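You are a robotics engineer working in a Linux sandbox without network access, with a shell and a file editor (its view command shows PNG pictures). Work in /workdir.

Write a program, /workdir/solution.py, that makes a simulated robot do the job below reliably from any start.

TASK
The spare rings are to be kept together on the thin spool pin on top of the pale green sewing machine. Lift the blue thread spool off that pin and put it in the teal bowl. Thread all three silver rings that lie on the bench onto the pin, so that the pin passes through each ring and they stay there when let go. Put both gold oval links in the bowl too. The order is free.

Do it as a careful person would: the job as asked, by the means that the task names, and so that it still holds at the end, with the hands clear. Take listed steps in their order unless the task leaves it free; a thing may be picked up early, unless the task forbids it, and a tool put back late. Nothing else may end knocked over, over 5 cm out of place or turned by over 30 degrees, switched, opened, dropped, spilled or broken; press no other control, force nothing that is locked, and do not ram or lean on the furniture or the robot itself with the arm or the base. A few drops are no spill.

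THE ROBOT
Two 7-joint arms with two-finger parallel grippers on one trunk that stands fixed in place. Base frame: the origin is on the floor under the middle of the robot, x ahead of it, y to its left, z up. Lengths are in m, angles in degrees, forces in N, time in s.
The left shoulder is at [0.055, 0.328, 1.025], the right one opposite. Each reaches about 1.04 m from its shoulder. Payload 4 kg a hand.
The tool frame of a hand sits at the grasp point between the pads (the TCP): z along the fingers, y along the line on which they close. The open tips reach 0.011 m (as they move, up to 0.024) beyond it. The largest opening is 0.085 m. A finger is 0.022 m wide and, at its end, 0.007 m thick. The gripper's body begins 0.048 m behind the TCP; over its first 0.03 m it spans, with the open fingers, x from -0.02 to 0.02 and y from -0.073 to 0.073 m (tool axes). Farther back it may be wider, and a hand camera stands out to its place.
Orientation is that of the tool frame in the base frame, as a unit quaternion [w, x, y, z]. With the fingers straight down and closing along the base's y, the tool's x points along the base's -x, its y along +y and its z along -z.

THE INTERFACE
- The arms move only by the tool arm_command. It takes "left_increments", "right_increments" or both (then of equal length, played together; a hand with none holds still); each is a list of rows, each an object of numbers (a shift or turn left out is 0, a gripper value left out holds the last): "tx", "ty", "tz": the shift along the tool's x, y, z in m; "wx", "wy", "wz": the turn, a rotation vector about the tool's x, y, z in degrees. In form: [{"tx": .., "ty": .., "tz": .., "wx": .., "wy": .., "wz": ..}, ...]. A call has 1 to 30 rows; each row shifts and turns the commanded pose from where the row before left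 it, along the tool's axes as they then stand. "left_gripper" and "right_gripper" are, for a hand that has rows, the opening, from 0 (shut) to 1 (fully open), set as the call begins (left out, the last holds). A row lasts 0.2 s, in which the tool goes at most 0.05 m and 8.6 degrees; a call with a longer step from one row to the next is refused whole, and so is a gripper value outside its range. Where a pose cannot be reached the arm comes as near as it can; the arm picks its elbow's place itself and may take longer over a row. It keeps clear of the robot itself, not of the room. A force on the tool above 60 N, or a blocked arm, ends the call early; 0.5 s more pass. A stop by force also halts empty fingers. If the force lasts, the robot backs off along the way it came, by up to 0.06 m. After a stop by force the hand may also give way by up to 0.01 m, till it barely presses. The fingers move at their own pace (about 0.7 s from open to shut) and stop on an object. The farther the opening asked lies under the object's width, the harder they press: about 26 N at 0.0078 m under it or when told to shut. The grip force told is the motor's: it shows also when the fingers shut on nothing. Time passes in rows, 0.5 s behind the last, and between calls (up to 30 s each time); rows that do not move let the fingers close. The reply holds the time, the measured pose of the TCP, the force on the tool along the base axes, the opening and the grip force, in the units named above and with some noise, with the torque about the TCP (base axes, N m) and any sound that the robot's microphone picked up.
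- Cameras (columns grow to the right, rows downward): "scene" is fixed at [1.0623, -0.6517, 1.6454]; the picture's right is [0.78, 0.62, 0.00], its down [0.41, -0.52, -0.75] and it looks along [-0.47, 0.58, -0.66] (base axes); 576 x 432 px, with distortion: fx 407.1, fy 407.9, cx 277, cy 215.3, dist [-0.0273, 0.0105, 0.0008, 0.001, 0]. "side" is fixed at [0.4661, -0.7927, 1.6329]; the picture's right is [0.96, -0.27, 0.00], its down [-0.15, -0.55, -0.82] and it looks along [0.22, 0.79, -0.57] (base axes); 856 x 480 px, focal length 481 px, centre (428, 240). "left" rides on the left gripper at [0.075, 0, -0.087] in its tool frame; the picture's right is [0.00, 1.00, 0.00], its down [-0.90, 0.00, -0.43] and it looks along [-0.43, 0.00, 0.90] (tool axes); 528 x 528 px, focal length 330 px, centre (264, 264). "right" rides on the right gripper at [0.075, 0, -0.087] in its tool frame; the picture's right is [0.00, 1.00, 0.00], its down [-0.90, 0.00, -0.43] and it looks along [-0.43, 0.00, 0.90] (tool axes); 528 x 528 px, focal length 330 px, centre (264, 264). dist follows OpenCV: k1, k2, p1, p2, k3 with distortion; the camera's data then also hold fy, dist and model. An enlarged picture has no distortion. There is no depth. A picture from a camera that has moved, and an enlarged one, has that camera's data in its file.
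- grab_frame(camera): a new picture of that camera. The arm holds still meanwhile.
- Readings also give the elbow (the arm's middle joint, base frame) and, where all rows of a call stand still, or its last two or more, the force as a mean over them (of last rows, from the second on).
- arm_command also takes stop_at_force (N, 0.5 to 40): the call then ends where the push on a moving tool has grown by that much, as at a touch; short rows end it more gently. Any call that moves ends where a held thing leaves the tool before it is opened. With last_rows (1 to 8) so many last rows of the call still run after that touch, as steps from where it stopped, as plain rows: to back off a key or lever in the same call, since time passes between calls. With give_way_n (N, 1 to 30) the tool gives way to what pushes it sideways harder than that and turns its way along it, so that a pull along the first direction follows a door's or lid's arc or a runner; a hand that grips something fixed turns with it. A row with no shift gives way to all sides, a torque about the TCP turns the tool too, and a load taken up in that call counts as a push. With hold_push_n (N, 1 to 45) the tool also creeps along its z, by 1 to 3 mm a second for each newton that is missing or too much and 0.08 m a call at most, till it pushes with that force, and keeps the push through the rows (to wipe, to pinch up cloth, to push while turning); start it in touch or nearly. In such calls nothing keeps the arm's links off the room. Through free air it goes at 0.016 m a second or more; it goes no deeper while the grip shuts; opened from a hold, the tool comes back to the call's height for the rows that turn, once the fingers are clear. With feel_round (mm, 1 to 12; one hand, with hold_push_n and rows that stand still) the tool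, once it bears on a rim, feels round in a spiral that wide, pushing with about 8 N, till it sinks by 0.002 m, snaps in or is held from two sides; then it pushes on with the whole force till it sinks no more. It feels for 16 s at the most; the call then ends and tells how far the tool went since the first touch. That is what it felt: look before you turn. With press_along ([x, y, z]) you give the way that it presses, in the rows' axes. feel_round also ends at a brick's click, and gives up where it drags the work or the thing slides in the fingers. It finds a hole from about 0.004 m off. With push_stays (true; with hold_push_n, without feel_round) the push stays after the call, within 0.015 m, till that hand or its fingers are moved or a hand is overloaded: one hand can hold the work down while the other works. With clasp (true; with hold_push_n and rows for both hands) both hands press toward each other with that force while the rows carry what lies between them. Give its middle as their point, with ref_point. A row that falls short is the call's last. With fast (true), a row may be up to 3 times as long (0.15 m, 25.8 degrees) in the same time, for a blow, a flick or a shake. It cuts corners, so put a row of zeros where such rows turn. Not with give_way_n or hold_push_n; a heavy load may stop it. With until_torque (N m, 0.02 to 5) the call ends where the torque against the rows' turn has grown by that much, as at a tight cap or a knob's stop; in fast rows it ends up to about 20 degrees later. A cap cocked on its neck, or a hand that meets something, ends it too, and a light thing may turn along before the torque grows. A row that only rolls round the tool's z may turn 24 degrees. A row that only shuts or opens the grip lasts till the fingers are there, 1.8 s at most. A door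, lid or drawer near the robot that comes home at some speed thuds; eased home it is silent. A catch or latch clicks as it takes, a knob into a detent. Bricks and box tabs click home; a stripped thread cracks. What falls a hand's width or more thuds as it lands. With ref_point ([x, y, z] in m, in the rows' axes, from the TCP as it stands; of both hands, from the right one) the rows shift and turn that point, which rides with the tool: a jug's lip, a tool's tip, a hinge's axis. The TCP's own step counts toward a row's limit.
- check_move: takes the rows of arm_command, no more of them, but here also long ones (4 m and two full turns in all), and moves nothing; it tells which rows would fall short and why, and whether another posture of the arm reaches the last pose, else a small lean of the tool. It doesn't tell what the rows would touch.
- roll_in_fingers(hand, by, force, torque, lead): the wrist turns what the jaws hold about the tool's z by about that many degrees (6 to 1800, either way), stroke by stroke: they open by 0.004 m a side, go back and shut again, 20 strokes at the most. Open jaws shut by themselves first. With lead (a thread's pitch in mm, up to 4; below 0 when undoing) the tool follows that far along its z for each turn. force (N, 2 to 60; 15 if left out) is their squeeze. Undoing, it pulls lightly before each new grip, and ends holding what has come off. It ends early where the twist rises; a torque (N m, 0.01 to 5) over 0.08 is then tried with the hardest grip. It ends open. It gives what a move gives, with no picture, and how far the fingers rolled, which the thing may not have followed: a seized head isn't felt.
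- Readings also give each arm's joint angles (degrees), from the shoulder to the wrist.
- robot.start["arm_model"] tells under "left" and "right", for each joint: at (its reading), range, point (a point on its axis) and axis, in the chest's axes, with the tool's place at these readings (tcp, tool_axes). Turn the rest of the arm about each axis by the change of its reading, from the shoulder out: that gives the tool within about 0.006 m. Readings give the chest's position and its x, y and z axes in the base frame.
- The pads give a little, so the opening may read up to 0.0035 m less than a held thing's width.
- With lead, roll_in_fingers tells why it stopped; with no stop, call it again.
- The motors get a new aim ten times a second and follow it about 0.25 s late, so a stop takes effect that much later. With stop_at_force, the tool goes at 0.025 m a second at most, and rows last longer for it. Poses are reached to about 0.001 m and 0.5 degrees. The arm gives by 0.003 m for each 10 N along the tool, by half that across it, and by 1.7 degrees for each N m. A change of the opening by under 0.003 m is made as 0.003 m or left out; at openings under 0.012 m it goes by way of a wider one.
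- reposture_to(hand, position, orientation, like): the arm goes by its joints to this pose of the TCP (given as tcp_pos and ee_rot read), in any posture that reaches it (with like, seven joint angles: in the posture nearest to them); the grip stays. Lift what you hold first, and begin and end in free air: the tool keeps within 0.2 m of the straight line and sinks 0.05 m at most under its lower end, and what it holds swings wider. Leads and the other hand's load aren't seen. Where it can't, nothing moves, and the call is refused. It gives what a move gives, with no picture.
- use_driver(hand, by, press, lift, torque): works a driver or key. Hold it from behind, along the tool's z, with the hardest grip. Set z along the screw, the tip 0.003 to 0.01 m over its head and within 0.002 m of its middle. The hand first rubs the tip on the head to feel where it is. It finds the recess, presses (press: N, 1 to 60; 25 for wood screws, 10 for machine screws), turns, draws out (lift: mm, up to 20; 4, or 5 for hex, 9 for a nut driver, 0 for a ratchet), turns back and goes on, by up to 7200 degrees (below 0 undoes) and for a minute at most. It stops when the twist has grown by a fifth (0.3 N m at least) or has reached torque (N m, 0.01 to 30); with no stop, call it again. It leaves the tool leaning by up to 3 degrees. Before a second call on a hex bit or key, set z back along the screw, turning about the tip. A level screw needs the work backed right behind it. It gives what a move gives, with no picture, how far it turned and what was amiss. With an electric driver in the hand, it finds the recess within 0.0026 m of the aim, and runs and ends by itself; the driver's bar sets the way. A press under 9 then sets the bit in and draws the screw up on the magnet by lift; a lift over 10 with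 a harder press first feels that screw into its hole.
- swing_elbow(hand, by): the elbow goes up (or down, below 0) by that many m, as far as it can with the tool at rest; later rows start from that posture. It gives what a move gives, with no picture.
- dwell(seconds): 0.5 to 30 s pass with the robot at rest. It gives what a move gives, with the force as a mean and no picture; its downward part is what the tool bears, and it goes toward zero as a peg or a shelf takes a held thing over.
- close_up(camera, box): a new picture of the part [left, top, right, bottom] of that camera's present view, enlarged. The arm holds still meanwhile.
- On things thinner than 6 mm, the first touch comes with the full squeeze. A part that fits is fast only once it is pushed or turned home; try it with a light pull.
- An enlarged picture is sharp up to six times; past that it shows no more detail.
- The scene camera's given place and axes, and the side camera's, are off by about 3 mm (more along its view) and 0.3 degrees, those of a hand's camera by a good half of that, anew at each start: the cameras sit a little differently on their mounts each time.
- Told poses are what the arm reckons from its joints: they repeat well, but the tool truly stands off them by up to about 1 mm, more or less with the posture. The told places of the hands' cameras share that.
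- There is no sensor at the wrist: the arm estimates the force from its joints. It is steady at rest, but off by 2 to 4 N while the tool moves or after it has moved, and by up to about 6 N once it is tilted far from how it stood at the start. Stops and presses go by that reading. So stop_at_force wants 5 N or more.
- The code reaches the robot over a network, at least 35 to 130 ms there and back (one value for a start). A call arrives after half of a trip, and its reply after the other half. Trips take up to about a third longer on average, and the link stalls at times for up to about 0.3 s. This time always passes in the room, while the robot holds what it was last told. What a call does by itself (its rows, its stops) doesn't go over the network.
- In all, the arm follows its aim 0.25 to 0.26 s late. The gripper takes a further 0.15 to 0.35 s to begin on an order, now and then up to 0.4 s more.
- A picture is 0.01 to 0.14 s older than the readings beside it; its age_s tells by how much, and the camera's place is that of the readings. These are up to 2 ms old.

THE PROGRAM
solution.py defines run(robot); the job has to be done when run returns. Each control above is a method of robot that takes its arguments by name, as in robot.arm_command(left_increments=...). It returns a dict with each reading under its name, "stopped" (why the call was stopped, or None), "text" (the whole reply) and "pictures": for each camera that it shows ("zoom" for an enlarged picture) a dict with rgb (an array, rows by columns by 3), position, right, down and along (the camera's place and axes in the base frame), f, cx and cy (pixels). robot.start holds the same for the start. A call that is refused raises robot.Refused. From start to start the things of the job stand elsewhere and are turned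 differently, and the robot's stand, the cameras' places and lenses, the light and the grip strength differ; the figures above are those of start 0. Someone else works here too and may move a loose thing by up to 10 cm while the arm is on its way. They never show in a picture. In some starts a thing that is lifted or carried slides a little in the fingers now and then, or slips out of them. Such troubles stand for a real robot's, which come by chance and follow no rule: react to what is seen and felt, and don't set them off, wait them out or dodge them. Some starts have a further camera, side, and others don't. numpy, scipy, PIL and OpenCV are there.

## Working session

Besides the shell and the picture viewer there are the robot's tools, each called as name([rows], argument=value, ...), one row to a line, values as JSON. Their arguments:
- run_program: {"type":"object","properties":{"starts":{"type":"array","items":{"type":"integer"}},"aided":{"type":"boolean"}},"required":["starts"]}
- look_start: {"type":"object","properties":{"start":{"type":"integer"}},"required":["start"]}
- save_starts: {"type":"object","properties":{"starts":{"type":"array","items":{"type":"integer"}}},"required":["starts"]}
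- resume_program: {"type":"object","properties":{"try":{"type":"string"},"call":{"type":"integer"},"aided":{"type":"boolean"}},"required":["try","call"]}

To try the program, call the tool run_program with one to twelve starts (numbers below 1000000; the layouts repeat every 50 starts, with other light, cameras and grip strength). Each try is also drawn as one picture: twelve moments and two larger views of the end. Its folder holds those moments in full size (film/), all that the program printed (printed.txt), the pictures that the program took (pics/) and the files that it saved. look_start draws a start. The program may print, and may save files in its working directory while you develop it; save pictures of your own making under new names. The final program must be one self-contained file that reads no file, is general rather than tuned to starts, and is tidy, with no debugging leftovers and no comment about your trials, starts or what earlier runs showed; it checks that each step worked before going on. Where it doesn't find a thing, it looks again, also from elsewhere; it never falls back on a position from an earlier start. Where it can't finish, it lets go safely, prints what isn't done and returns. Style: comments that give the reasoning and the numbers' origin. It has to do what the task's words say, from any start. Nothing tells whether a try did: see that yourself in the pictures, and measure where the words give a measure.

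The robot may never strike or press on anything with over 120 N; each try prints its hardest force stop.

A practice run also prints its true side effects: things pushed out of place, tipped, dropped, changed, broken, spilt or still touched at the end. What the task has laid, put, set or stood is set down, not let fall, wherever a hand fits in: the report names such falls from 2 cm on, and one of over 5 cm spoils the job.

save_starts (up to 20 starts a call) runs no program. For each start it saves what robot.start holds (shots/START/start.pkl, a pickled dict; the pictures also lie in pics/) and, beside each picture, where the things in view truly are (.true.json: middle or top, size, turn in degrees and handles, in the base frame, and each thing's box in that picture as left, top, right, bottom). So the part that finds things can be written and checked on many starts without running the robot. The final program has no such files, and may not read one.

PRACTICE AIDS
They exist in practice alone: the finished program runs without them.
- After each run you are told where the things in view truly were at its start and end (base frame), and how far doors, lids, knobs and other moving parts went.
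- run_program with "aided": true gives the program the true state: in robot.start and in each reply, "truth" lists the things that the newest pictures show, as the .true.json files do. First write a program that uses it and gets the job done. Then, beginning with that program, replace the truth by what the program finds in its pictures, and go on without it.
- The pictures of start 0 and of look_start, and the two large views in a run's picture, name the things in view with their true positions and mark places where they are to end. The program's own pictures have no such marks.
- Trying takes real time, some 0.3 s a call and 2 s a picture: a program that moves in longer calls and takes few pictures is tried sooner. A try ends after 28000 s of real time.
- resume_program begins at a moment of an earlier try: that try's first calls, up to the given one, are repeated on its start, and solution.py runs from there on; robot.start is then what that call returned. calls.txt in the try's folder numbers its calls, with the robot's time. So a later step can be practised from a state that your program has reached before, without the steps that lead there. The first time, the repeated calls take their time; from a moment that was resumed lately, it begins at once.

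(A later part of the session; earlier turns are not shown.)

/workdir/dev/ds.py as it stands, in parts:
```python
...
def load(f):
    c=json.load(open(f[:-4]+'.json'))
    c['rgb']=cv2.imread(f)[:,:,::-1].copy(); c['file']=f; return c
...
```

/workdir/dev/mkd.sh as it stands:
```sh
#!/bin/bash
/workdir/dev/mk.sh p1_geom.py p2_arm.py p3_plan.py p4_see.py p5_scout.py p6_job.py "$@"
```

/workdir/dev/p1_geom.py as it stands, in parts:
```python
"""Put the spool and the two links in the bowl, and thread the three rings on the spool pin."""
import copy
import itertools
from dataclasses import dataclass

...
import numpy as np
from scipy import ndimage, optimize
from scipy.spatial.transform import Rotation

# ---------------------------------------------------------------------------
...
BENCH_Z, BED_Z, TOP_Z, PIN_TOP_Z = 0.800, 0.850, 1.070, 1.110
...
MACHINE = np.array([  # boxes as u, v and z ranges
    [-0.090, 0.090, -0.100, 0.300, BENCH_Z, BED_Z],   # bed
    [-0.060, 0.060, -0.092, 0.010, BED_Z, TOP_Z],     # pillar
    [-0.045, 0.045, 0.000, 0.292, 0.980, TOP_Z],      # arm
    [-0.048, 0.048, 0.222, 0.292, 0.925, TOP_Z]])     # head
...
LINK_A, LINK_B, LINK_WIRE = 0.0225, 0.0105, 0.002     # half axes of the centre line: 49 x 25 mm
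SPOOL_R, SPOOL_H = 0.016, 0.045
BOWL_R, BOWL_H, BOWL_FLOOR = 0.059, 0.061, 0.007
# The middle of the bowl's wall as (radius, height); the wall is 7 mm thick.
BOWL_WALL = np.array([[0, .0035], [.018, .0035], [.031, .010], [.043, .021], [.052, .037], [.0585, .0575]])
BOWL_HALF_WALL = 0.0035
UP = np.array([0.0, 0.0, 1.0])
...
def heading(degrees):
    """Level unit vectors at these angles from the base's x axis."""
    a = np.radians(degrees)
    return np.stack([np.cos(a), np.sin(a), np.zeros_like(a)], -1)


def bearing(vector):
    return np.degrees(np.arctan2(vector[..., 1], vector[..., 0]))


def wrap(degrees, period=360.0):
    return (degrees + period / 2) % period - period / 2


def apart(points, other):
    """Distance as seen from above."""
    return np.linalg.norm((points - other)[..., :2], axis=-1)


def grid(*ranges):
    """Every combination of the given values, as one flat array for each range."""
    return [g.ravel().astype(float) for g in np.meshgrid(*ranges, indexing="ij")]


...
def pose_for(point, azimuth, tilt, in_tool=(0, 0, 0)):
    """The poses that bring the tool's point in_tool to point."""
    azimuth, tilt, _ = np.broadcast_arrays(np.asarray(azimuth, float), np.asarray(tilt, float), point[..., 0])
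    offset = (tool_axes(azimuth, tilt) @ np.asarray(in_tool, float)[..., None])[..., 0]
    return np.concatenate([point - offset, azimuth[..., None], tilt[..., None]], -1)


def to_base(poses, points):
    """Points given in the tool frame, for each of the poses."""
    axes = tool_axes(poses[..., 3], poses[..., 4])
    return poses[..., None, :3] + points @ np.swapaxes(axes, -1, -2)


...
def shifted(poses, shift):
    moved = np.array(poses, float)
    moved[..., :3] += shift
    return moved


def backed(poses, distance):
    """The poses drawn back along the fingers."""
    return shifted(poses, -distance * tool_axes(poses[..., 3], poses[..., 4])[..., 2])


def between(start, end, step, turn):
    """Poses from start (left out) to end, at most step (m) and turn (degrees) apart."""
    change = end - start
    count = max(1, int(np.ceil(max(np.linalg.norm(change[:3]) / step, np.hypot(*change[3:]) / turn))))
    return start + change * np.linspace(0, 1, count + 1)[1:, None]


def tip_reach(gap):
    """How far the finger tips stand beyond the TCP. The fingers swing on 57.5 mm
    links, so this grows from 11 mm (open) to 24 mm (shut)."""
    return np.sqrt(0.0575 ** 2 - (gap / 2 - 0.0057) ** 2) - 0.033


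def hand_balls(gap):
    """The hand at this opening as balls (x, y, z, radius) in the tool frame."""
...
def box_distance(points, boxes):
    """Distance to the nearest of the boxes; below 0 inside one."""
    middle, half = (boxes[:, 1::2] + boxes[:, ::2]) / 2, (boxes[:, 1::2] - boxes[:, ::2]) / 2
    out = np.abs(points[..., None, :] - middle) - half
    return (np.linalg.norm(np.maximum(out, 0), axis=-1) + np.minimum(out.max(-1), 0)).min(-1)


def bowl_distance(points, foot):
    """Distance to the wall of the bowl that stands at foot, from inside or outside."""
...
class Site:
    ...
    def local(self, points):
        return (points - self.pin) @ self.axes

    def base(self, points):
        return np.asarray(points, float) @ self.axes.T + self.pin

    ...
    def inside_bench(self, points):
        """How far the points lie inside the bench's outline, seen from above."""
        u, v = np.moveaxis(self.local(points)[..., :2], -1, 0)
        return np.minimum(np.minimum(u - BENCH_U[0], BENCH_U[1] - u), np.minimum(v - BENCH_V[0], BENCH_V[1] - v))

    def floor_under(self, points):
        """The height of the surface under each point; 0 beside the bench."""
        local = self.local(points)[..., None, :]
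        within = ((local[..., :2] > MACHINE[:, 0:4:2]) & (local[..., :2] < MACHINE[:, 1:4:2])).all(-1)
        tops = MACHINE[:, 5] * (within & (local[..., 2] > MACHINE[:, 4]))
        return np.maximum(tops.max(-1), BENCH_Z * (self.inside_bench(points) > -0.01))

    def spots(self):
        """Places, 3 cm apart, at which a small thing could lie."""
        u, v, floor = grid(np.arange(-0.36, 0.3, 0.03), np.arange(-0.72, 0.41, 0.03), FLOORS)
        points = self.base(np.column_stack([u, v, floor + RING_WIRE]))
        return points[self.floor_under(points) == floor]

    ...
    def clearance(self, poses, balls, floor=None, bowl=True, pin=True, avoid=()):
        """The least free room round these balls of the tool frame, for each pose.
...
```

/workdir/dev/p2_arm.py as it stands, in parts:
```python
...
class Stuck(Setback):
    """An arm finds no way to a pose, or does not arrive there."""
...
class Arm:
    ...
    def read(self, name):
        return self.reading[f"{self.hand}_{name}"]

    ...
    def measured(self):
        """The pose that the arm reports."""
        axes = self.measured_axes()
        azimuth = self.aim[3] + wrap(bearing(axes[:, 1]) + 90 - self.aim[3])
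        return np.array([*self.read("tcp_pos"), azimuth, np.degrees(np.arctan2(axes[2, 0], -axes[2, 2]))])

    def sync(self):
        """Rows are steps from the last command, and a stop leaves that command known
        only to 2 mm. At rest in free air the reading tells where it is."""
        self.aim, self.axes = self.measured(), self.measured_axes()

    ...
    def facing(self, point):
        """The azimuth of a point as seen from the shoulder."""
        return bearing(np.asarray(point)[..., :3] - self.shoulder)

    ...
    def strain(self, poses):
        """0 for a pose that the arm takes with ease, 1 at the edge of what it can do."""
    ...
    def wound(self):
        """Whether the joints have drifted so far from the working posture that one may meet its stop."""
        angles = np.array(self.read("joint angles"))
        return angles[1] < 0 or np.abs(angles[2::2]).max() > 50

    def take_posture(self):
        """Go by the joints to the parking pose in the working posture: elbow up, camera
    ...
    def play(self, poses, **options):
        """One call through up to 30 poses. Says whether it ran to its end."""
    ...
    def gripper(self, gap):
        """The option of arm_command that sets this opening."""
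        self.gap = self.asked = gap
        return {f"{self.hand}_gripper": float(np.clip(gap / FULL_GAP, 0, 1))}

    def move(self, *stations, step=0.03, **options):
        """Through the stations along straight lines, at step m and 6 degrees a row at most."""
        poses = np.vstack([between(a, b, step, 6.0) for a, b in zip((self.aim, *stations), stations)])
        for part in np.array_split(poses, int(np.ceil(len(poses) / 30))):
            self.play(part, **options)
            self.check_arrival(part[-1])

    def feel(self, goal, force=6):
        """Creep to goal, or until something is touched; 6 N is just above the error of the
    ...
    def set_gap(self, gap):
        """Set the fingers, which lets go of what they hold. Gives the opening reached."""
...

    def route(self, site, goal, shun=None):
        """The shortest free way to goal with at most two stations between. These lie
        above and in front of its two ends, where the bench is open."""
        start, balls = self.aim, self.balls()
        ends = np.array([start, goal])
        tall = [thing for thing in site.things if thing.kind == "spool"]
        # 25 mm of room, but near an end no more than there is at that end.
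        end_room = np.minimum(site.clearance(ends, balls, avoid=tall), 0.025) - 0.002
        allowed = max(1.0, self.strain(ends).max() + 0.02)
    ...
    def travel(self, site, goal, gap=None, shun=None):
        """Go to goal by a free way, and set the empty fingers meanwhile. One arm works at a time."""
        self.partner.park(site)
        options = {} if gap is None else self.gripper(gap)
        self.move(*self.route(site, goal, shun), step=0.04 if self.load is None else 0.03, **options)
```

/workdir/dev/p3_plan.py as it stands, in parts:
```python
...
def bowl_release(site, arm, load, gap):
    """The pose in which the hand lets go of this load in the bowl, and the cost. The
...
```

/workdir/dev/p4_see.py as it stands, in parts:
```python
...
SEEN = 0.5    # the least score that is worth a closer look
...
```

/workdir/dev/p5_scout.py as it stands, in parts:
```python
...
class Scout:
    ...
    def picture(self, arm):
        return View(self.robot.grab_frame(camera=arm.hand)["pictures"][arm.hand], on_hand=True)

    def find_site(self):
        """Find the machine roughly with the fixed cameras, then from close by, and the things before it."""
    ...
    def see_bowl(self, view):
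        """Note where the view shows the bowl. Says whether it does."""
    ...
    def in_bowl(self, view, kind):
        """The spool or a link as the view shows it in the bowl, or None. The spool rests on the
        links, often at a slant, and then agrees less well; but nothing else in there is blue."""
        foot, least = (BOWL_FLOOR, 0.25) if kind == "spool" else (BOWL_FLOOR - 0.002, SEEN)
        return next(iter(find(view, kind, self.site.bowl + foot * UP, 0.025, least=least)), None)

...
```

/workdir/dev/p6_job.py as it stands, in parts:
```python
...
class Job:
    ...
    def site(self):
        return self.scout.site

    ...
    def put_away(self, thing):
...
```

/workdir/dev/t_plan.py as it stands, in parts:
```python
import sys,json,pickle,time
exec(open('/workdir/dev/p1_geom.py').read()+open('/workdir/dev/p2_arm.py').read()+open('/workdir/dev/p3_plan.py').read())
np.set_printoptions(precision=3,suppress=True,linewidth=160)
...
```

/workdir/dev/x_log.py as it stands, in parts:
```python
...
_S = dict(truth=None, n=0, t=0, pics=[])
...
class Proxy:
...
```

run_program(starts=[7], aided=true)

```text
start 7: the program ran to its end; ended at 183 s after 109 calls; force stops 0; side effects: none; picture: runs/019_start7/film.png
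truly, at the start (base frame, m): thread spool middle [0.885, 0.0, 1.092], turned -90.0 degrees; bowl middle [0.7, 0.079, 0.831], turned -121.0 degrees; harness ring middle [0.533, -0.232, 0.803], turned -40.0 degrees; spool pin top [0.885, 0.0, 1.07], turned -90.0 degrees; harness ring middle [0.889, -0.187, 0.803], turned -179.0 degrees; harness ring middle [0.611, -0.057, 0.803], turned -116.0 degrees; hook link middle [0.533, -0.112, 0.802], turned -175.0 degrees; hook link middle [0.577, 0.176, 0.802], turned 66.0 degrees
truly, at the end (base frame, m): thread spool middle [0.885, 0.0, 1.092], turned -90.0 degrees; bowl middle [0.693, 0.082, 0.831], turned -115.0 degrees; harness ring middle [0.533, -0.232, 0.803], turned -40.0 degrees; spool pin top [0.885, 0.0, 1.07], turned -90.0 degrees; harness ring middle [0.889, -0.187, 0.803], turned -179.0 degrees; harness ring middle [0.611, -0.057, 0.803], turned -116.0 degrees; hook link middle [0.533, -0.112, 0.802], turned -175.0 degrees; hook link middle [0.577, 0.176, 0.802], turned 66.0 degrees; ribbon drawer middle [0.707, 0.003, 0.684], slid to 0.0 (shut 0.0, open 0.34); sewing machine start button middle [0.822, -0.025, 0.9], slid to -0.0 (shut 0.0, open 0.003); unsewn rosette middle [0.674, -0.32, 0.805], turned -90.0 degrees; sewing machine middle [0.885, 0.1, 0.955], turned -90.0 degrees; sewing machine hand wheel middle [0.885, -0.109, 1.02], turned to -0.0 degrees (shut 0.0, open 360.0); unsewn rosette middle [0.674, -0.45, 0.805], turned -90.0 degrees; presser foot lifter middle [0.892, 0.261, 0.922], slid to 0.0003 (shut 0.0, open 0.03); entry card middle [0.925, -0.37, 0.801], turned -90.0 degrees
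truly, parts that move: presser foot lifter slides from 0 (shut) to 30 (open) mm: 0.3 at the start, 0.3 to 0.3 on the way, 0.3 at the end; sewing machine start button slides from 0 (shut) to 3 (open) mm: -0 at the start, -0 to -0 on the way, -0 at the end; sewing machine hand wheel turns from 0 (shut) to 360 (open) degrees: -0 at the start, -0 to -0 on the way, -0 at the end; ribbon drawer slides from 0 (shut) to 340 (open) mm: 0 at the start, 0 to 0 on the way, 0 at the end
-0.0001  0.0004]
bowl [0.7024 0.0795 0.8   ] {'name': 'bowl', 'centre': [0.7, 0.079, 0.831], 'size': [0.124, 0.118, 0.061], 'yaw': -122.0, 'tilt': 0, 'foot_top_z': [0.8, 0.861]}
gap 0.0000 tilt 20 tips z 0.0039 [0.4, 1.3, 2.6] model room 0.0087
bowl [0.7015 0.0792 0.8   ] {'name': 'bowl', 'centre': [0.7, 0.079, 0.831], 'size': [0.124, 0.118, 0.061], 'yaw': -122.0, 'tilt': 0, 'foot_top_z': [0.8, 0.861]}
gap 0.0000 tilt 28 tips z 0.0038 [0.0, 1.8, 3.7] model room 0.0032
bowl [0.7017 0.0802 0.8   ] {'name': 'bowl', 'centre': [0.7, 0.079, 0.831], 'size': [0.124, 0.118, 0.061], 'yaw': -120.0, 'tilt': 0, 'foot_top_z': [0.8, 0.861]}
gap 0.0000 tilt 34 tips z 0.0065 [0.8, 1.1, 2.5] model room 0.0000
bowl [0.7021 0.0807 0.8   ] {'name': 'bowl', 'centre': [0.7, 0.081, 0.831], 'size': [0.124, 0.118, 0.061], 'yaw': -117.0, 'tilt': 0, 'foot_top_z': [0.8, 0.861]}
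gap 0.0120 tilt 20 tips z 0.0037 [0.0, 2.6, 3.6] model room 0.0060
bowl [0.7019 0.082  0.8   ] {'name': 'bowl', 'centre': [0.7, 0.081, 0.831], 'size': [0.124, 0.118, 0.061], 'yaw': -117.0, 'tilt': 0, 'foot_top_z': [0.8, 0.861]}
gap 0.0120 tilt 26 tips z 0.0037 [1.6, 2.0, 2.6] model room 0.0021
bowl [0.7021 0.0814 0.8   ] {'name': 'bowl', 'centre': [0.701, 0.081, 0.831], 'size': [0.124, 0.118, 0.061], 'yaw': -117.0, 'tilt': 0, 'foot_top_z': [0.8, 0.861]}
gap 0.0120 tilt 30 tips z 0.0041 [1.7, 3.3, 4.0] model room 0.0008
bowl [0.7015 0.0821 0.8   ] {'name': 'bowl', 'centre': [0.697, 0.082, 0.831], 'size': [0.124, 0.118, 0.061], 'yaw': -116.0, 'tilt': 0, 'foot_top_z': [0.8, 0.861]}
gap 0.0300 tilt 10 tips z 0.0039 [0.0, 0.3, 2.0] model room 0.0045
bowl [0.6983 0.0825 0.8   ] {'name': 'bowl', 'centre': [0.697, 0.082, 0.831], 'size': [0.124, 0.118, 0.061], 'yaw': -116.0, 'tilt': 0, 'foot_top_z': [0.8, 0.861]}
gap 0.0300 tilt 16 tips z 0.0040 [0.2, 1.4, 2.6] model room 0.0029
bowl [0.6978 0.0828 0.8   ] {'name': 'bowl', 'centre': [0.697, 0.082, 0.831], 'size': [0.124, 0.118, 0.061], 'yaw': -116.0, 'tilt': 0, 'foot_top_z': [0.8, 0.861]}
gap 0.0300 tilt 22 tips z 0.0069 [1.9, 2.4, 3.5] model room 0.0004
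bowl [0.6993 0.0828 0.8   ] {'name': 'bowl', 'centre': [0.696, 0.082, 0.831], 'size': [0.124, 0.118, 0.061], 'yaw': -116.0, 'tilt': 0, 'foot_top_z': [0.8, 0.861]}
gap 0.0300 tilt 28 tips z 0.0149 [1.8, 2.4, 3.5] model room -0.0027
bowl [0.6964 0.0825 0.8   ] {'name': 'bowl', 'centre': [0.693, 0.082, 0.831], 'size': [0.124, 0.118, 0.061], 'yaw': -115.0, 'tilt': 0, 'foot_top_z': [0.8, 0.861]}
bench -0.0002167807552995128
```

```bash
cd /workdir/runs; head -11 019_start7/printed.txt | cut -c1-170
```

```text
bowl [0.7027 0.0807 0.8   ] {'name': 'bowl', 'centre': [0.7, 0.079, 0.831], 'size': [0.124, 0.118, 0.061], 'yaw': -121.0, 'tilt': 0, 'foot_top_z': [0.8, 0.861]}
gap 0.0000 tips z 0.0037 [-1.3, 1.7, 4.0] [ 0.0003 -0.0002]
gap 0.0100 tips z 0.0037 [-1.1, 2.2, 1.2] [-0.0003  0.0007]
gap 0.0180 tips z 0.0037 [-0.6, 3.2, 3.9] [-0.0004 -0.0001]
gap 0.0260 tips z 0.0037 [-0.5, 2.1, 0.9] [ 0.     -0.0006]
gap 0.0300 tips z 0.0038 [-0.9, 2.0, 3.1] [0.0004 0.0003]
gap 0.0340 tips z 0.0038 [-0.4, 1.8, 1.7] [0.0002 0.0002]
gap 0.0400 tips z 0.0045 [0.0, 2.0, 2.0] [ 0.0002 -0.0003]
gap 0.0500 tips z 0.0150 [-1.2, 1.0, 1.8] [-0.0001  0.0004]
bowl [0.7024 0.0795 0.8   ] {'name': 'bowl', 'centre': [0.7, 0.079, 0.831], 'size': [0.124, 0.118, 0.061], 'yaw': -122.0, 'tilt': 0, 'foot_top_z': [0.8, 0.861]}
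gap 0.0000 tilt 20 tips z 0.0039 [0.4, 1.3, 2.6] model room 0.0087
```

```bash
cd /workdir/dev; mkdir -p old/w5; cp p*.py old/w5/
python3 - <<'EOF'
import re
s=open('p1_geom.py').read()
s=s.replace("BOWL_R, BOWL_H, BOWL_FLOOR = 0.059, 0.061, 0.007","BOWL_R, BOWL_H, BOWL_FLOOR = 0.059, 0.061, 0.004")
s=s.replace("[[0, .0035], [.018, .0035], [.031, .010], [.043, .021], [.052, .037], [.0585, .0575]]","[[0, .0005], [.0295, .0005], [.043, .021], [.052, .037], [.0585, .0575]]")
open('p1_geom.py','w').write(s)
s=open('p5_scout.py').read()
s=s.replace('(BOWL_FLOOR, 0.25) if kind == "spool" else (BOWL_FLOOR - 0.002, SEEN)','(BOWL_FLOOR + 0.003, 0.25) if kind == "spool" else (BOWL_FLOOR, SEEN)')
open('p5_scout.py','w').write(s)
EOF
cat > x_bowl.py <<'EOF'

def truth(name):
    return [x for x in _S['truth'] if x['name'] == name]
def run(robot):
    robot = Proxy(robot); rng = np.random.default_rng(1)
    job = Job(robot); job.scout.find_site(); site = job.site
    job.put_away(max((t for t in site.things if t.kind == 'link'), key=lambda t: t.score))
    tips = np.array([[0, 0, 0.03, 0.004]])
    arm, pose0, cost = min(((arm, *bowl_release(site, arm, tips, 0.04)) for arm in job.arms), key=lambda x: x[2])
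    def look(az):
        arm.travel(site, pose_for(site.bowl + 0.085 * UP, az, 10.0, (0, 0, 0.024)), gap=0.04)
        view = job.scout.picture(arm); job.scout.see_bowl(view)
        return job.scout.in_bowl(view, 'link')
    az = pose0[3]
    for n, (mode, cap, press, under) in enumerate(TRIALS):
      try:
        link = look(az)
        if link is None: print('no link'); continue
        f = arm.facing(site.bowl); az = f + wrap(bearing(link.axis) - f, 180)
        link = look(az) or link
        az = f + wrap(bearing(link.axis) - f, 180)
        off = link.centre - site.bowl; oa, os_ = off @ heading(az), off @ heading(az + 90)
        width, opening, side = (0.025, 0.031, 0) if mode == 'out' else (0.004, 0.013, -np.sign(os_) * LINK_B)
        tilt, ahead = grid(np.arange(0, cap + 1, 2), (0.0015, 0.005, 0.009) if cap > 12 else (-0.004,))
        corner = link.centre - LINK_WIRE * UP + ahead[:, None] * heading(az) + side * heading(az + 90)
        P = pose_for(corner, az + 0 * tilt, tilt, (-0.011, 0, tip_reach(width)))
        B = hand_balls(opening); B = B[B[:, 2] < -0.005]
        room = (bowl_distance(to_base(P, B[:, :3]), site.bowl) - B[:, 3]).min(-1)
        i = np.argmax(np.minimum(room - 0.001, 0) * 1e4 + tilt - ahead * 300); p = P[i]
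        arm.set_gap(opening)
        arm.move(backed(p, 0.07), backed(p, 0.012), step=0.015); arm.sync()
        h = arm.feel(shifted(p, -press / 3300 * UP), force=min(40, press + 7))
        z0 = (arm.measured() - p)[2]; F = arm.read('ft_force')[2]
        g1 = arm.set_gap(max(width - under, 0)); z1 = (arm.measured() - p)[2]; gf = arm.read('grip_force')
        arm.sync()
        arm.play(list(between(arm.aim, backed(p, 0.02), 0.006, 5)) + [backed(p, 0.02)] * 3)
        g2 = arm.read('finger_gap')
        job.scout.picture(arm); L = min(truth('hook link'), key=lambda x: apart(np.array(x['centre']), site.bowl), default=dict(centre=[0, 0, 0]))
        held = L['centre'][2] > 0.815
        print(n, mode, 'off %.0f %.0f' % (oa * 1e3, os_ * 1e3), 'tilt %d ahead %.1f room %.1f press %d under %.0f' % (p[4], ahead[i] * 1e3, room[i] * 1e3, press, under * 1e3), 'HELD' if held else 'LOST', '| z %.1f %.1f F %.0f gap %.4f %.4f grip %.0f' % (z0 * 1e3, z1 * 1e3, F, g1, g2, gf))
        if held:
            q = pose_for(site.bowl + 0.008 * UP + np.append(rng.uniform(-0.006, 0.006, 2), 0), az, 8.0, (-0.011, 0, tip_reach(width)))
            arm.move(shifted(q, 0.012 * UP), step=0.01); arm.feel(q)
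        arm.set_gap(opening); arm.sync()
        arm.move(backed(arm.aim, 0.07), step=0.015)
      except Setback as e:
        print('setback', e); arm.sync(); arm.move(shifted(arm.aim, 0.05 * UP))
TRIALS = [('out', 40, 5, 0.01), ('wall', 40, 5, 0.01), ('out', 40, 15, 0.004), ('wall', 40, 15, 0.01), ('out', 0, 15, 0.003), ('out', 0, 25, 0.01)] * 3
EOF
./mkd.sh x_log.py x_bowl.py
```

```text
(no output)
```

run_program(starts=[13,3], aided=true)

```text
start 13: the program crashed; ended at 205 s after 137 calls; force stops 0; side effects: none; picture: runs/020_start13/film.png
truly, at the start (base frame, m): thread spool middle [0.935, -0.05, 1.092], turned -90.0 degrees; bowl middle [0.729, 0.299, 0.831], turned -78.0 degrees; harness ring middle [0.587, -0.084, 0.803], turned 178.0 degrees; spool pin top [0.935, -0.05, 1.07], turned -90.0 degrees; harness ring middle [0.922, -0.297, 0.803], turned -96.0 degrees; harness ring middle [0.611, -0.178, 0.803], turned 57.0 degrees; hook link middle [0.704, -0.267, 0.802], turned 118.0 degrees; hook link middle [0.596, 0.189, 0.802], turned 36.0 degrees
truly, at the end (base frame, m): thread spool middle [0.935, -0.05, 1.092], turned -90.0 degrees; bowl middle [0.738, 0.304, 0.831], turned -81.0 degrees; harness ring middle [0.587, -0.084, 0.803], turned 178.0 degrees; spool pin top [0.935, -0.05, 1.07], turned -90.0 degrees; harness ring middle [0.922, -0.297, 0.803], turned -96.0 degrees; harness ring middle [0.611, -0.178, 0.803], turned 57.0 degrees; hook link middle [0.738, 0.316, 0.806], turned 166.0 degrees; hook link middle [0.596, 0.189, 0.802], turned 36.0 degrees; presser foot lifter middle [0.942, 0.211, 0.922], slid to 0.0003 (shut 0.0, open 0.03); sewing machine middle [0.935, 0.05, 0.955], turned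 -90.0 degrees; sewing machine start button middle [0.872, -0.075, 0.9], slid to -0.0 (shut 0.0, open 0.003); ribbon drawer middle [0.757, -0.047, 0.684], slid to 0.0 (shut 0.0, open 0.34); hutch lamp switch middle [0.909, 0.693, 1.005], turned to 50.0 degrees (shut 0.0, open 50.0)
truly, parts that move: sewing machine start button slides from 0 (shut) to 3 (open) mm: -0 at the start, -0 to -0 on the way, -0 at the end; sewing machine hand wheel turns from 0 (shut) to 360 (open) degrees: -0 at the start, -0 to -0 on the way, -0 at the end; ribbon drawer slides from 0 (shut) to 340 (open) mm: 0 at the start, 0 to 0 on the way, 0 at the end; presser foot lifter slides from 0 (shut) to 30 (open) mm: 0.3 at the start, 0.3 to 0.3 on the way, 0.3 at the end; hutch lamp switch turns from 0 (shut) to 50 (open) degrees: 50 at the start, 50 to 50 on the way, 50 at the end
0 out off -5 1 tilt 22 ahead 9.0 room 1.1 press 5 under 10 HELD | z -0.6 -1.2 F 3 gap 0.0223 0.0223 grip 21
1 wall off -5 2 tilt 20 ahead 9.0 room 1.0 press 5 under 10 LOST | z -0.2 2.3 F 4 gap 0.0000 0.0000 grip 12
2 out off -5 1 tilt 22 ahead 9.0 room 0.9 press 15 under 4 HELD | z -0.4 -1.3 F 7 gap 0.0220 0.0220 grip 2
3 wall off -6 2 tilt 20 ahead 9.0 room 1.2 press 15 under 10 LOST | z -0.5 2.2 F 6 gap 0.0000 0.0000 grip 12
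4 out off -6 5 tilt 0 ahead -4.0 room 0.0 press 15 under 3 LOST | z -0.1 -1.3 F 7 gap 0.0248 0.0223 grip 4
5 out off -8 1 tilt 0 ahead -4.0 room 3.6 press 25 under 10 HELD | z -2.0 -1.0 F 8 gap 0.0144 0.0148 grip 0
6 out off -4 9 tilt 14 ahead 9.0 room -3.1 press 5 under 10 LOST | z 4.4 3.2 F 5 gap 0.0144 0.0148 grip 0
7 wall off -3 12 tilt 28 ahead 9.0 room 1.8 press 5 under 10 LOST | z -0.9 2.7 F 2 gap 0.0000 0.0000 grip 12
setback the left arm did not get there (None)
Traceback (most recent call last):
  File "solution.py", line 1506, in run
    arm.move(backed(p, 0.07), backed(p, 0.012), step=0.015); arm.sync()
    ~~~~~~~~^^^^^^^^^^^^^^^^^^^^^^^^^^^^^^^^^^^^^^^^^^^^^^^
  File "solution.py", line 1447, in g
    try: r = f(*a, **k)
             ~^^^^^^^^^
  File "solution.py", line 440, in move
    self.check_arrival(part[-1])
    ~~~~~~~~~~~~~~~~~~^^^^^^^^^^
  File "solution.py", line 407, in check_arrival
    raise Stuck(f"the {self.hand} arm did not get there ({self.reading['stopped']})")
<run_path>.Stuck: the left arm did not get there (None)

During handling of the above exception, another exception occurred:

Traceback (most recent call last):
  File "solution.py", line 1522, in run
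    print('setback', e); arm.sync(); arm.move(shifted(arm.aim, 0.05 * UP))
                                     ~~~~~~~~^^^^^^^^^^^^^^^^^^^^^^^^^^^^^
  File "solution.py", line 1447, in g
    try: r = f(*a, **k)
             ~^^^^^^^^^
  File "solution.py", line 440, in move
    self.check_arrival(part[-1])
    ~~~~~~~~~~~~~~~~~~^^^^^^^^^^
  File "solution.py", line 407, in check_arrival
    raise Stuck(f"the {self.hand} arm did not get there ({self.reading['stopped']})")
<run_path>.Stuck: the left arm did not get there (None)

start 3: the program ran to its end; ended at 357 s after 256 calls; force stops 0; side effects: none; picture: runs/020_start3/film.png
truly, at the start (base frame, m): thread spool middle [0.885, -0.1, 1.092], turned -90.0 degrees; bowl middle [0.577, 0.197, 0.831], turned 44.0 degrees; harness ring middle [0.525, -0.054, 0.803], turned -92.0 degrees; spool pin top [0.885, -0.1, 1.07], turned -90.0 degrees; harness ring middle [0.545, -0.133, 0.803], turned -106.0 degrees; harness ring middle [0.733, -0.281, 0.803], turned -78.0 degrees; hook link middle [0.727, -0.068, 0.802], turned 21.0 degrees; hook link middle [0.558, 0.021, 0.802], turned 121.0 degrees
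truly, at the end (base frame, m): thread spool middle [0.885, -0.1, 1.092], turned -90.0 degrees; bowl middle [0.589, 0.206, 0.831], turned 42.0 degrees; harness ring middle [0.525, -0.054, 0.803], turned -92.0 degrees; spool pin top [0.885, -0.1, 1.07], turned -90.0 degrees; harness ring middle [0.545, -0.133, 0.803], turned -106.0 degrees; harness ring middle [0.733, -0.281, 0.803], turned -78.0 degrees; hook link middle [0.727, -0.068, 0.802], turned 21.0 degrees; hook link middle [0.583, 0.207, 0.806], turned 127.0 degrees; presser foot lifter middle [0.892, 0.161, 0.922], slid to 0.0003 (shut 0.0, open 0.03); sewing machine middle [0.885, 0.0, 0.955], turned -90.0 degrees; ribbon drawer middle [0.707, -0.097, 0.684], slid to 0.0 (shut 0.0, open 0.34); sewing machine start button middle [0.822, -0.125, 0.9], slid to -0.0 (shut 0.0, open 0.003)
truly, parts that move: sewing machine start button slides from 0 (shut) to 3 (open) mm: -0 at the start, -0 to -0 on the way, -0 at the end; ribbon drawer slides from 0 (shut) to 340 (open) mm: 0 at the start, 0 to 0 on the way, 0 at the end; presser foot lifter slides from 0 (shut) to 30 (open) mm: 0.3 at the start, 0.3 to 0.3 on the way, 0.3 at the end; sewing machine hand wheel turns from 0 (shut) to 360 (open) degrees: -0 at the start, -0 to -0 on the way, -0 at the end
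0 out off -4 -3 tilt 16 ahead 9.0 room 0.8 press 5 under 10 LOST | z 2.3 2.7 F 5 gap 0.0173 0.0148 grip 3
1 wall off -6 -2 tilt 20 ahead 9.0 room 0.9 press 5 under 10 LOST | z 0.8 3.1 F 5 gap 0.0000 0.0000 grip 11
2 out off -5 -2 tilt 18 ahead 9.0 room 1.1 press 15 under 4 HELD | z 0.2 -0.5 F 9 gap 0.0229 0.0223 grip 2
3 wall off -3 3 tilt 22 ahead 9.0 room 1.5 press 15 under 10 LOST | z 0.6 3.1 F 5 gap 0.0000 0.0000 grip 11
4 out off -5 5 tilt 0 ahead -4.0 room -0.4 press 15 under 3 LOST | z -0.3 -0.5 F 8 gap 0.0248 0.0151 grip 20
5 out off -5 5 tilt 0 ahead -4.0 room 0.1 press 25 under 10 LOST | z -0.7 -0.4 F 11 gap 0.0248 0.0144 grip 18
6 out off -4 3 tilt 16 ahead 9.0 room 0.8 press 5 under 10 LOST | z 2.6 3.8 F 2 gap 0.0151 0.0144 grip 1
7 wall off -8 7 tilt 24 ahead 9.0 room 1.5 press 5 under 10 LOST | z -0.0 3.1 F 1 gap 0.0000 0.0000 grip 11
8 out off -7 3 tilt 14 ahead 9.0 room 1.0 press 15 under 4 HELD | z 1.4 -0.4 F 11 gap 0.0223 0.0223 grip 3
9 wall off -7 3 tilt 22 ahead 9.0 room 0.9 press 15 under 10 LOST | z -0.3 1.8 F 6 gap 0.0029 0.0000 grip 15
10 out off -5 3 tilt 0 ahead -4.0 room 1.6 press 15 under 3 LOST | z -0.9 -0.5 F 7 gap 0.0248 0.0223 grip 4
11 out off -4 -0 tilt 0 ahead -4.0 room 3.7 press 25 under 10 HELD | z -1.3 -0.4 F 10 gap 0.0248 0.0248 grip 19
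12 out off 2 2 tilt 22 ahead 9.0 room 1.1 press 5 under 10 LOST | z 1.7 3.6 F 6 gap 0.0157 0.0144 grip 2
13 wall off -2 1 tilt 20 ahead 9.0 room 1.3 press 5 under 10 LOST | z 0.7 3.0 F 4 gap 0.0000 0.0000 grip 11
14 out off -2 1 tilt 22 ahead 9.0 room 1.3 press 15 under 4 HELD | z 0.4 -0.4 F 6 gap 0.0232 0.0232 grip 4
15 wall off -6 0 tilt 14 ahead 9.0 room 1.0 press 15 under 10 LOST | z 1.3 3.2 F 9 gap 0.0000 0.0000 grip 11
16 out off -5 0 tilt 0 ahead -4.0 room 3.8 press 15 under 3 LOST | z -0.8 -0.6 F 6 gap 0.0248 0.0220 grip 4
17 out off -5 -1 tilt 0 ahead -4.0 room 3.4 press 25 under 10 LOST | z -1.2 -0.6 F 11 gap 0.0248 0.0151 grip 17
```

```bash
cd /workdir/runs; cat 020*/printed.txt | cut -c1-170
```

```text
0 out off -5 1 tilt 22 ahead 9.0 room 1.1 press 5 under 10 HELD | z -0.6 -1.2 F 3 gap 0.0223 0.0223 grip 21
1 wall off -5 2 tilt 20 ahead 9.0 room 1.0 press 5 under 10 LOST | z -0.2 2.3 F 4 gap 0.0000 0.0000 grip 12
2 out off -5 1 tilt 22 ahead 9.0 room 0.9 press 15 under 4 HELD | z -0.4 -1.3 F 7 gap 0.0220 0.0220 grip 2
3 wall off -6 2 tilt 20 ahead 9.0 room 1.2 press 15 under 10 LOST | z -0.5 2.2 F 6 gap 0.0000 0.0000 grip 12
4 out off -6 5 tilt 0 ahead -4.0 room 0.0 press 15 under 3 LOST | z -0.1 -1.3 F 7 gap 0.0248 0.0223 grip 4
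5 out off -8 1 tilt 0 ahead -4.0 room 3.6 press 25 under 10 HELD | z -2.0 -1.0 F 8 gap 0.0144 0.0148 grip 0
6 out off -4 9 tilt 14 ahead 9.0 room -3.1 press 5 under 10 LOST | z 4.4 3.2 F 5 gap 0.0144 0.0148 grip 0
7 wall off -3 12 tilt 28 ahead 9.0 room 1.8 press 5 under 10 LOST | z -0.9 2.7 F 2 gap 0.0000 0.0000 grip 12
setback the left arm did not get there (None)
Traceback (most recent call last):
  File "solution.py", line 1506, in run
    arm.move(backed(p, 0.07), backed(p, 0.012), step=0.015); arm.sync()
    ~~~~~~~~^^^^^^^^^^^^^^^^^^^^^^^^^^^^^^^^^^^^^^^^^^^^^^^
  File "solution.py", line 1447, in g
    try: r = f(*a, **k)
             ~^^^^^^^^^
  File "solution.py", line 440, in move
    self.check_arrival(part[-1])
    ~~~~~~~~~~~~~~~~~~^^^^^^^^^^
  File "solution.py", line 407, in check_arrival
    raise Stuck(f"the {self.hand} arm did not get there ({self.reading['stopped']})")
<run_path>.Stuck: the left arm did not get there (None)

During handling of the above exception, another exception occurred:

Traceback (most recent call last):
  File "solution.py", line 1522, in run
    print('setback', e); arm.sync(); arm.move(shifted(arm.aim, 0.05 * UP))
                                     ~~~~~~~~^^^^^^^^^^^^^^^^^^^^^^^^^^^^^
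  File "solution.py", line 1447, in g
    try: r = f(*a, **k)
             ~^^^^^^^^^
  File "solution.py", line 440, in move
    self.check_arrival(part[-1])
    ~~~~~~~~~~~~~~~~~~^^^^^^^^^^
  File "solution.py", line 407, in check_arrival
    raise Stuck(f"the {self.hand} arm did not get there ({self.reading['stopped']})")
<run_path>.Stuck: the left arm did not get there (None)
0 out off -4 -3 tilt 16 ahead 9.0 room 0.8 press 5 under 10 LOST | z 2.3 2.7 F 5 gap 0.0173 0.0148 grip 3
1 wall off -6 -2 tilt 20 ahead 9.0 room 0.9 press 5 under 10 LOST | z 0.8 3.1 F 5 gap 0.0000 0.0000 grip 11
2 out off -5 -2 tilt 18 ahead 9.0 room 1.1 press 15 under 4 HELD | z 0.2 -0.5 F 9 gap 0.0229 0.0223 grip 2
3 wall off -3 3 tilt 22 ahead 9.0 room 1.5 press 15 under 10 LOST | z 0.6 3.1 F 5 gap 0.0000 0.0000 grip 11
4 out off -5 5 tilt 0 ahead -4.0 room -0.4 press 15 under 3 LOST | z -0.3 -0.5 F 8 gap 0.0248 0.0151 grip 20
5 out off -5 5 tilt 0 ahead -4.0 room 0.1 press 25 under 10 LOST | z -0.7 -0.4 F 11 gap 0.0248 0.0144 grip 18
6 out off -4 3 tilt 16 ahead 9.0 room 0.8 press 5 under 10 LOST | z 2.6 3.8 F 2 gap 0.0151 0.0144 grip 1
7 wall off -8 7 tilt 24 ahead 9.0 room 1.5 press 5 under 10 LOST | z -0.0 3.1 F 1 gap 0.0000 0.0000 grip 11
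8 out off -7 3 tilt 14 ahead 9.0 room 1.0 press 15 under 4 HELD | z 1.4 -0.4 F 11 gap 0.0223 0.0223 grip 3
9 wall off -7 3 tilt 22 ahead 9.0 room 0.9 press 15 under 10 LOST | z -0.3 1.8 F 6 gap 0.0029 0.0000 grip 15
10 out off -5 3 tilt 0 ahead -4.0 room 1.6 press 15 under 3 LOST | z -0.9 -0.5 F 7 gap 0.0248 0.0223 grip 4
11 out off -4 -0 tilt 0 ahead -4.0 room 3.7 press 25 under 10 HELD | z -1.3 -0.4 F 10 gap 0.0248 0.0248 grip 19
12 out off 2 2 tilt 22 ahead 9.0 room 1.1 press 5 under 10 LOST | z 1.7 3.6 F 6 gap 0.0157 0.0144 grip 2
13 wall off -2 1 tilt 20 ahead 9.0 room 1.3 press 5 under 10 LOST | z 0.7 3.0 F 4 gap 0.0000 0.0000 grip 11
14 out off -2 1 tilt 22 ahead 9.0 room 1.3 press 15 under 4 HELD | z 0.4 -0.4 F 6 gap 0.0232 0.0232 grip 4
15 wall off -6 0 tilt 14 ahead 9.0 room 1.0 press 15 under 10 LOST | z 1.3 3.2 F 9 gap 0.0000 0.0000 grip 11
16 out off -5 0 tilt 0 ahead -4.0 room 3.8 press 15 under 3 LOST | z -0.8 -0.6 F 6 gap 0.0248 0.0220 grip 4
17 out off -5 -1 tilt 0 ahead -4.0 room 3.4 press 25 under 10 LOST | z -1.2 -0.6 F 11 gap 0.0248 0.0151 grip 17
```

```bash
cd /workdir/runs; grep -h -E 'take_posture|Stuck' 018_start23/log.txt | cut -c1-150 | grep -v '\]  take_posture'; sed -n '/#23[6-9]\]\|#24[0-2]\]/p' 018_start23/log.txt | grep -v take_in | cut -c1-170;  grep -h -B3 'no hand' 018_start12/log.txt | cut -c1-200; python3 - <<'EOF'
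import pickle
s=pickle.load(open('/workdir/shots/7/start.pkl','rb')); print(list(s.keys()))
EOF
grep -n -i thud 018_start12/calls.txt | cut -c1-400 | head -3; sed -n '112p' 018_start12/calls.txt | cut -c1-300
```

```text
[  2.4 #1] take_posture left [   0.374    0.335    1.2   -180.      -0.115] gap 0.0852 F [1.2, 2.0, -0.6] q [106 -24  71  79  23 107 152]
[ 12.1 #3] take_posture right [   0.373   -0.336    1.2   -180.      -0.115] gap 0.0852 F [0.8, 1.1, -0.4] q [112 -30  66  79  30 112 142]
[ 93.2 #39] take_posture left [ 0.426  0.637  1.202 40.231 11.77 ] gap 0.0352 F [1.3, 1.4, -2.7] q [ -78   31  -82   60 -141 -101  153]
[198.6 #82] take_posture left [ 0.428  0.639  1.2   39.981 12.382] gap 0.0559 F [0.3, 1.8, -1.8] q [   3   25   79   64  148  -98 -156]
[269.9 #102] take_posture left [ 0.428  0.638  1.2   39.729 12.019] gap 0.0313 F [0.0, 0.1, -2.2] q [ -77   27  -71   60 -149  -97  159]
[356.1 #131] take_posture right [  0.428  -0.637   1.2   -39.969  12.343] gap 0.0852 F [-0.4, -1.0, -0.8] q [ -1  20  65  64 -24  95  18]
[415.3 #151] take_posture left [ 0.428  0.638  1.2   40.085 12.124] gap 0.0313 F [1.8, 1.5, -2.2] q [ -79   33  -86   60 -138 -102  152]
[415.3 #151] !! take_posture Stuck the left arm cannot take its posture: it found no way there; nothing moved 
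[415.3 #151] take_posture left [ 0.428  0.638  1.2   40.085 12.124] gap 0.0313 F [1.8, 1.5, -2.2] q [ -79   33  -86   60 -138 -102  152]
[448.2 #161] take_posture left [ 0.427  0.639  1.199 39.945 11.65 ] gap 0.0852 F [-0.1, -0.4, -1.6] q [   4   28   85   63  144 -101 -153]
[549.7 #191] take_posture left [ 0.428  0.637  1.2   39.71  11.832] gap 0.0547 F [2.0, 0.4, -2.6] q [   4   26   80   63  147  -99 -156]
[549.7 #191] !! take_posture Stuck the left arm cannot take its posture: it found no way there; nothing moved 
[549.7 #191] take_posture left [ 0.428  0.637  1.2   39.71  11.832] gap 0.0547 F [2.0, 0.4, -2.6] q [   4   26   80   63  147  -99 -156]
[549.7 #191] !! take_posture Stuck the left arm cannot take its posture: it found no way there; nothing moved 
[549.7 #191] take_posture left [ 0.428  0.637  1.2   39.71  11.832] gap 0.0547 F [2.0, 0.4, -2.6] q [   4   26   80   63  147  -99 -156]
[580.0 #201] take_posture left [ 0.428  0.638  1.2   39.982 12.02 ] gap 0.0848 F [-1.3, -0.3, -0.5] q [   4   28   84   63  145 -100 -154]
[644.3 #223] take_posture left [ 0.428  0.639  1.2   39.97  11.981] gap 0.0848 F [-0.5, 1.8, -0.3] q [-70  21 -51  60  20  94 -14]
[682.5 #238] !! move Stuck the right arm did not get there (None) 
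[691.0 #241] !! move Stuck the right arm did not get there (None) 
[671.5 #236]  picture left [ 0.345  0.699  0.98  12.236 45.305] gap 0.0848 F [1.2, 2.3, -2.9] q [-121   27  -57  120  -40   24   94]
[671.5 #236]  see_bowl (False, array([0.3617, 0.5771, 0.8   ]))
[671.5 #236]  route [[-0.13, 0.25, 1.2]]
[674.8 #237]  route [[-0.45, 0.25, 0.98]]
[682.5 #238] !! move Stuck the right arm did not get there (None) 
[682.5 #238]  route [[-0.45, 0.15, 1.08]]
[684.5 #240]  picture right [ 0.271  0.345  1.08  33.082 30.344] gap 0.0852 F [-1.5, -1.9, 0.3] q [ 70  45 -33  46  49  78 -62]
[684.5 #240]  see_bowl (True, array([0.36  , 0.5808, 0.8   ]))
[684.5 #240]  search {'link': 2, 'spool': 1, 'ring': 2}
[684.5 #240] inspect 
[684.5 #240]  route [[-1.03, -0.67, 1.2]]
[691.0 #241] !! move Stuck the right arm did not get there (None) 
[691.0 #241]  route [[-0.25, -0.05, 1.08]]
[431.3 #152] put_away ring [ 0.961 -0.113  0.803] up 0.51
[431.3 #152]  choose_grasp None
[431.3 #152]  choose_drag None
[431.3 #152] !! put_away Setback no hand can get at it 
--
[483.6 #175] put_away ring [ 0.961 -0.113  0.803] up 0.51
[483.6 #175]  choose_grasp None
[483.6 #175]  choose_drag None
[483.6 #175] !! put_away Setback no hand can get at it 
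['stopped', 'text', 'time', 'left_tcp_pos', 'left_ee_rot', 'left_ft_force', 'left_ft_torque', 'left_finger_gap', 'left_grip_force', 'left_joint angles', 'left_elbow', 'right_tcp_pos', 'right_ee_rot', 'right_ft_force', 'right_ft_torque', 'right_finger_gap', 'right_grip_force', 'right_joint angles', 'right_elbow', 'chest position', 'chest axes', 'pictures', 'arm_model']
112 320.3 s arm_command
```

```bash
cd /workdir/dev; python3 - <<'EOF'
s=open('p1_geom.py').read()
s=s.replace("from scipy import ndimage, optimize\n","from scipy import ndimage, optimize\nfrom scipy.sparse import csgraph\n")
s=s.replace('''    def spots(self):''','''    def hazard(self, points):
        """How bad it would be if a carried thing slipped out at each point. It is to stay on the
        open bench. It goes the farther the higher it falls from, and an edge sets it rolling."""
        fall = np.abs(points[..., 2] - self.floor_under(points))
        by_machine = box_distance(self.local(points) * [1, 1, 0] + BED_Z * UP, MACHINE[:1]) < 0.035
        by_edge = np.clip(1 - self.inside_bench(points) / (0.05 + 0.4 * fall), 0, 2)
        over_bowl = apart(points, self.bowl) < BOWL_R + 0.03
        over_things = sum(apart(points, thing.centre) < 0.05 for thing in self.things)
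        return (1 + 3 * by_machine + 4 * by_edge + 6 * over_bowl + over_things) * (0.5 + fall / 0.1)

    def spots(self):''')
open('p1_geom.py','w').write(s)

s=open('p2_arm.py').read()
a=s.index("    def route(self, site, goal, shun=None):")
s=s[:a]+'''    def roadmap(self, site, ends):
        """Stations for a way between two poses, these first and last, and the cost of each leg.
        They lie over the open bench and in front of the ends, with the hand turned as at either end."""
        held = np.zeros(3) if self.load is None else self.load[:, :3].mean(0)
        start, goal = tips = to_base(ends, held[None])[:, 0]
        u, v, z = grid((-0.31, -0.22, -0.13), np.arange(-0.5, 0.4, 0.1), 0)
        places = np.vstack([site.base(np.column_stack([u, v, z])),
                            *(tips - out * heading(site.yaw) for out in (0, 0.045, 0.09, 0.135, 0.2))])
        heights = [z for z in (*tips[:, 2], *tips[:, 2] + 0.05, 1.0, 1.17, 1.23) if z >= tips[:, 2].min()]
        points = np.vstack([start, *(places * [1, 1, 0] + z * UP for z in heights), goal])
        a, b = np.triu_indices(len(points))
        passed = points[a] + np.linspace(0.04, 0.96, 12)[:, None, None] * (points[b] - points[a])
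        toll = np.where(passed[..., 2] < site.floor_under(passed), np.inf,
                        1 if self.load is None else site.hazard(passed))
        tolls = np.empty((len(points), len(points)))
        tolls[a, b] = tolls[b, a] = toll.mean(0)
        stations = np.vstack([pose_for(points, *end[3:], held) for end in ends])
        lengths = np.linalg.norm(points[:, None] - points, axis=-1) + 0.01   # a corner counts as 1 cm,
        turned = lengths + 0.001 * np.hypot(*(ends[1] - ends[0])[3:])        # a degree as 1 mm
        return stations, np.block([[lengths, turned], [turned, lengths]]) * np.tile(tolls, (2, 2))

    def route(self, site, goal):
        """The stations of a free way to goal: the shortest, or with a load the least hazardous."""
        ends, balls = np.array([self.aim, goal]), self.balls()
        tall = [thing for thing in site.things if thing.kind == "spool"]
        # 25 mm of room, but near an end no more than there is at that end.
        end_room = np.minimum(site.clearance(ends, balls, avoid=tall), 0.025) - 0.002
        allowed = max(1.0, self.strain(ends).max() + 0.02)

        def free(poses):
            away = np.linalg.norm(poses[:, None, :3] - ends[:, :3], axis=-1)
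            need = np.minimum(0.025, (end_room + 0.2 * away).min(1))
            return (self.strain(poses) <= allowed) & (site.clearance(poses, balls, avoid=tall) >= need)

        if self.load is None and free(between(*ends, 0.012, 5.0)).all():
            return [goal]
        stations, costs = self.roadmap(site, ends)
        usable = free(stations)
        stations, costs = stations[usable], costs[np.ix_(usable, usable)]

        @functools.cache
        def open_leg(a, b):
            return free(between(stations[a], stations[b], 0.012, 5.0)).all()

        for _ in range(1500):   # only the legs of the best way so far are checked, as that takes the time
            totals, following = csgraph.dijkstra(costs, indices=len(costs) - 1, return_predecessors=True)
            if np.isinf(totals[0]):
                break
            way = [0]
            while following[way[-1]] >= 0:
                way.append(following[way[-1]])
            blocked = [(a, b) for a, b in zip(way, way[1:]) if not open_leg(a, b)]
            if not blocked:
                return list(stations[way[1:]])
            for a, b in blocked:
                costs[a, b] = costs[b, a] = np.inf
        raise Stuck(f"no free way for the {self.hand} hand")

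    def park(self, site):
        """Out of the other arm's way, with the joints unwound."""
        if np.linalg.norm((self.aim - self.parking)[:3]) > 0.02:
            try:
                self.move(*self.route(site, self.parking), step=0.04)
            except Stuck:
                if self.aim[2] < 1.19:   # a change of posture sinks by 5 cm and must stay over the spool
                    raise
        if self.wound() or np.linalg.norm((self.aim - self.parking)[:3]) > 0.02:
            self.take_posture()

    def travel(self, site, goal, *beyond, gap=None):
        """Go to goal by a free way and on through the poses beyond it, and set the empty
        fingers meanwhile. One arm works at a time."""
        self.partner.park(site)
        options = {} if gap is None else self.gripper(gap)
        self.move(*self.route(site, goal), *beyond, step=0.04 if self.load is None else 0.03, **options)
'''
open('p2_arm.py','w').write(s)
s=open('p1_geom.py').read()
s=s.replace("import copy\n","import copy\nimport functools\n")
open('p1_geom.py','w').write(s)
EOF
cat t_plan.py | head -50; cat ds.py
```

```text
import sys,json,pickle,time
exec(open('/workdir/dev/p1_geom.py').read()+open('/workdir/dev/p2_arm.py').read()+open('/workdir/dev/p3_plan.py').read())
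np.set_printoptions(precision=3,suppress=True,linewidth=160)
class R: pass
def truth_site(T):
    P=[x for x in T if x['name']=='spool pin'][0]; site=Site(P['top'],P['yaw']+90)
    for x in T:
        if x['name']=='bowl': site.bowl=np.array([*x['centre'][:2],.8])
        k={'harness ring':'ring','hook link':'link','thread spool':'spool'}.get(x['name'])
        if k: site.things.append(Thing(k,np.array(x['centre']),heading(float(x['yaw'])) if k=='link' else UP))
    return site
if __name__=='__main__':
  for s in map(int,sys.argv[1:]):
    r=R(); r.start=pickle.load(open(f'/workdir/shots/{s}/start.pkl','rb'))
    site=truth_site(json.load(open(f'/workdir/shots/{s}/pics/000_scene.true.json'))['things'])
    arms=[Arm(r,'left'),Arm(r,'right')]
    for t in sorted(site.things,key=lambda t:t.kind):
        t0=time.time(); g=choose_grasp(site,arms,t)
        if g is None: print(s,t.kind,t.centre,'NONE'); continue
        if t.kind=='ring': o=threading_poses(site,g.arm,to_tool(g.pose,t.centre),to_tool(g.pose,g.pose[:3]+UP)); o='pin tilt %.0f cost %.1f'%(o[0][4],o[2])
        else: L=held_balls(t,g.pose); o=bowl_release(site,g.arm,L,g.width+LET_GO); o='bowl tilt %.0f h %.3f cost %.1f'%(o[0][4],to_base(o[0],L[:,:3]).mean(0)[2]-.807,o[1])
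        sk=wrap(g.pose[3]-bearing(t.axis),180) if t.kind=='link' else 0
        print(s,t.kind,site.local(t.centre)[:2],g.arm.hand,'rel az %.0f tilt %.0f skew %.0f'%(g.pose[3]-g.arm.facing(t.centre),g.pose[4],sk),'open %.3f cost %.1f'%(g.opening,g.cost),o,'%.1fs'%(time.time()-t0),flush=True)
import json, glob, os, numpy as np, cv2
def load(f):
    c=json.load(open(f[:-4]+'.json'))
    c['rgb']=cv2.imread(f)[:,:,::-1].copy(); c['file']=f; return c
def shots(run):
    S=json.load(open(run+'/shots.json')); F=sorted(f for f in glob.glob(run+'/pics/*.png') if not os.path.basename(f).startswith('000_'))
    out=[];i=0
    for s in S:
        want='zoom' if s['zoom'] else s['camera']
        j=i
        while j<len(F) and not (F[j].endswith('_'+want+'.png') and np.allclose(json.load(open(F[j][:-4]+'.json'))['position'],s['position'],atol=2e-4)): j+=1
        if j==len(F): continue
        s['file']=F[j]; s['run']=run; i=j+1; out.append(s)
    return out
def all_shots(pat='runs/01[3-6]_*'):
    return [s for r in sorted(glob.glob(pat)) if os.path.exists(r+'/shots.json') for s in shots(r)]
```

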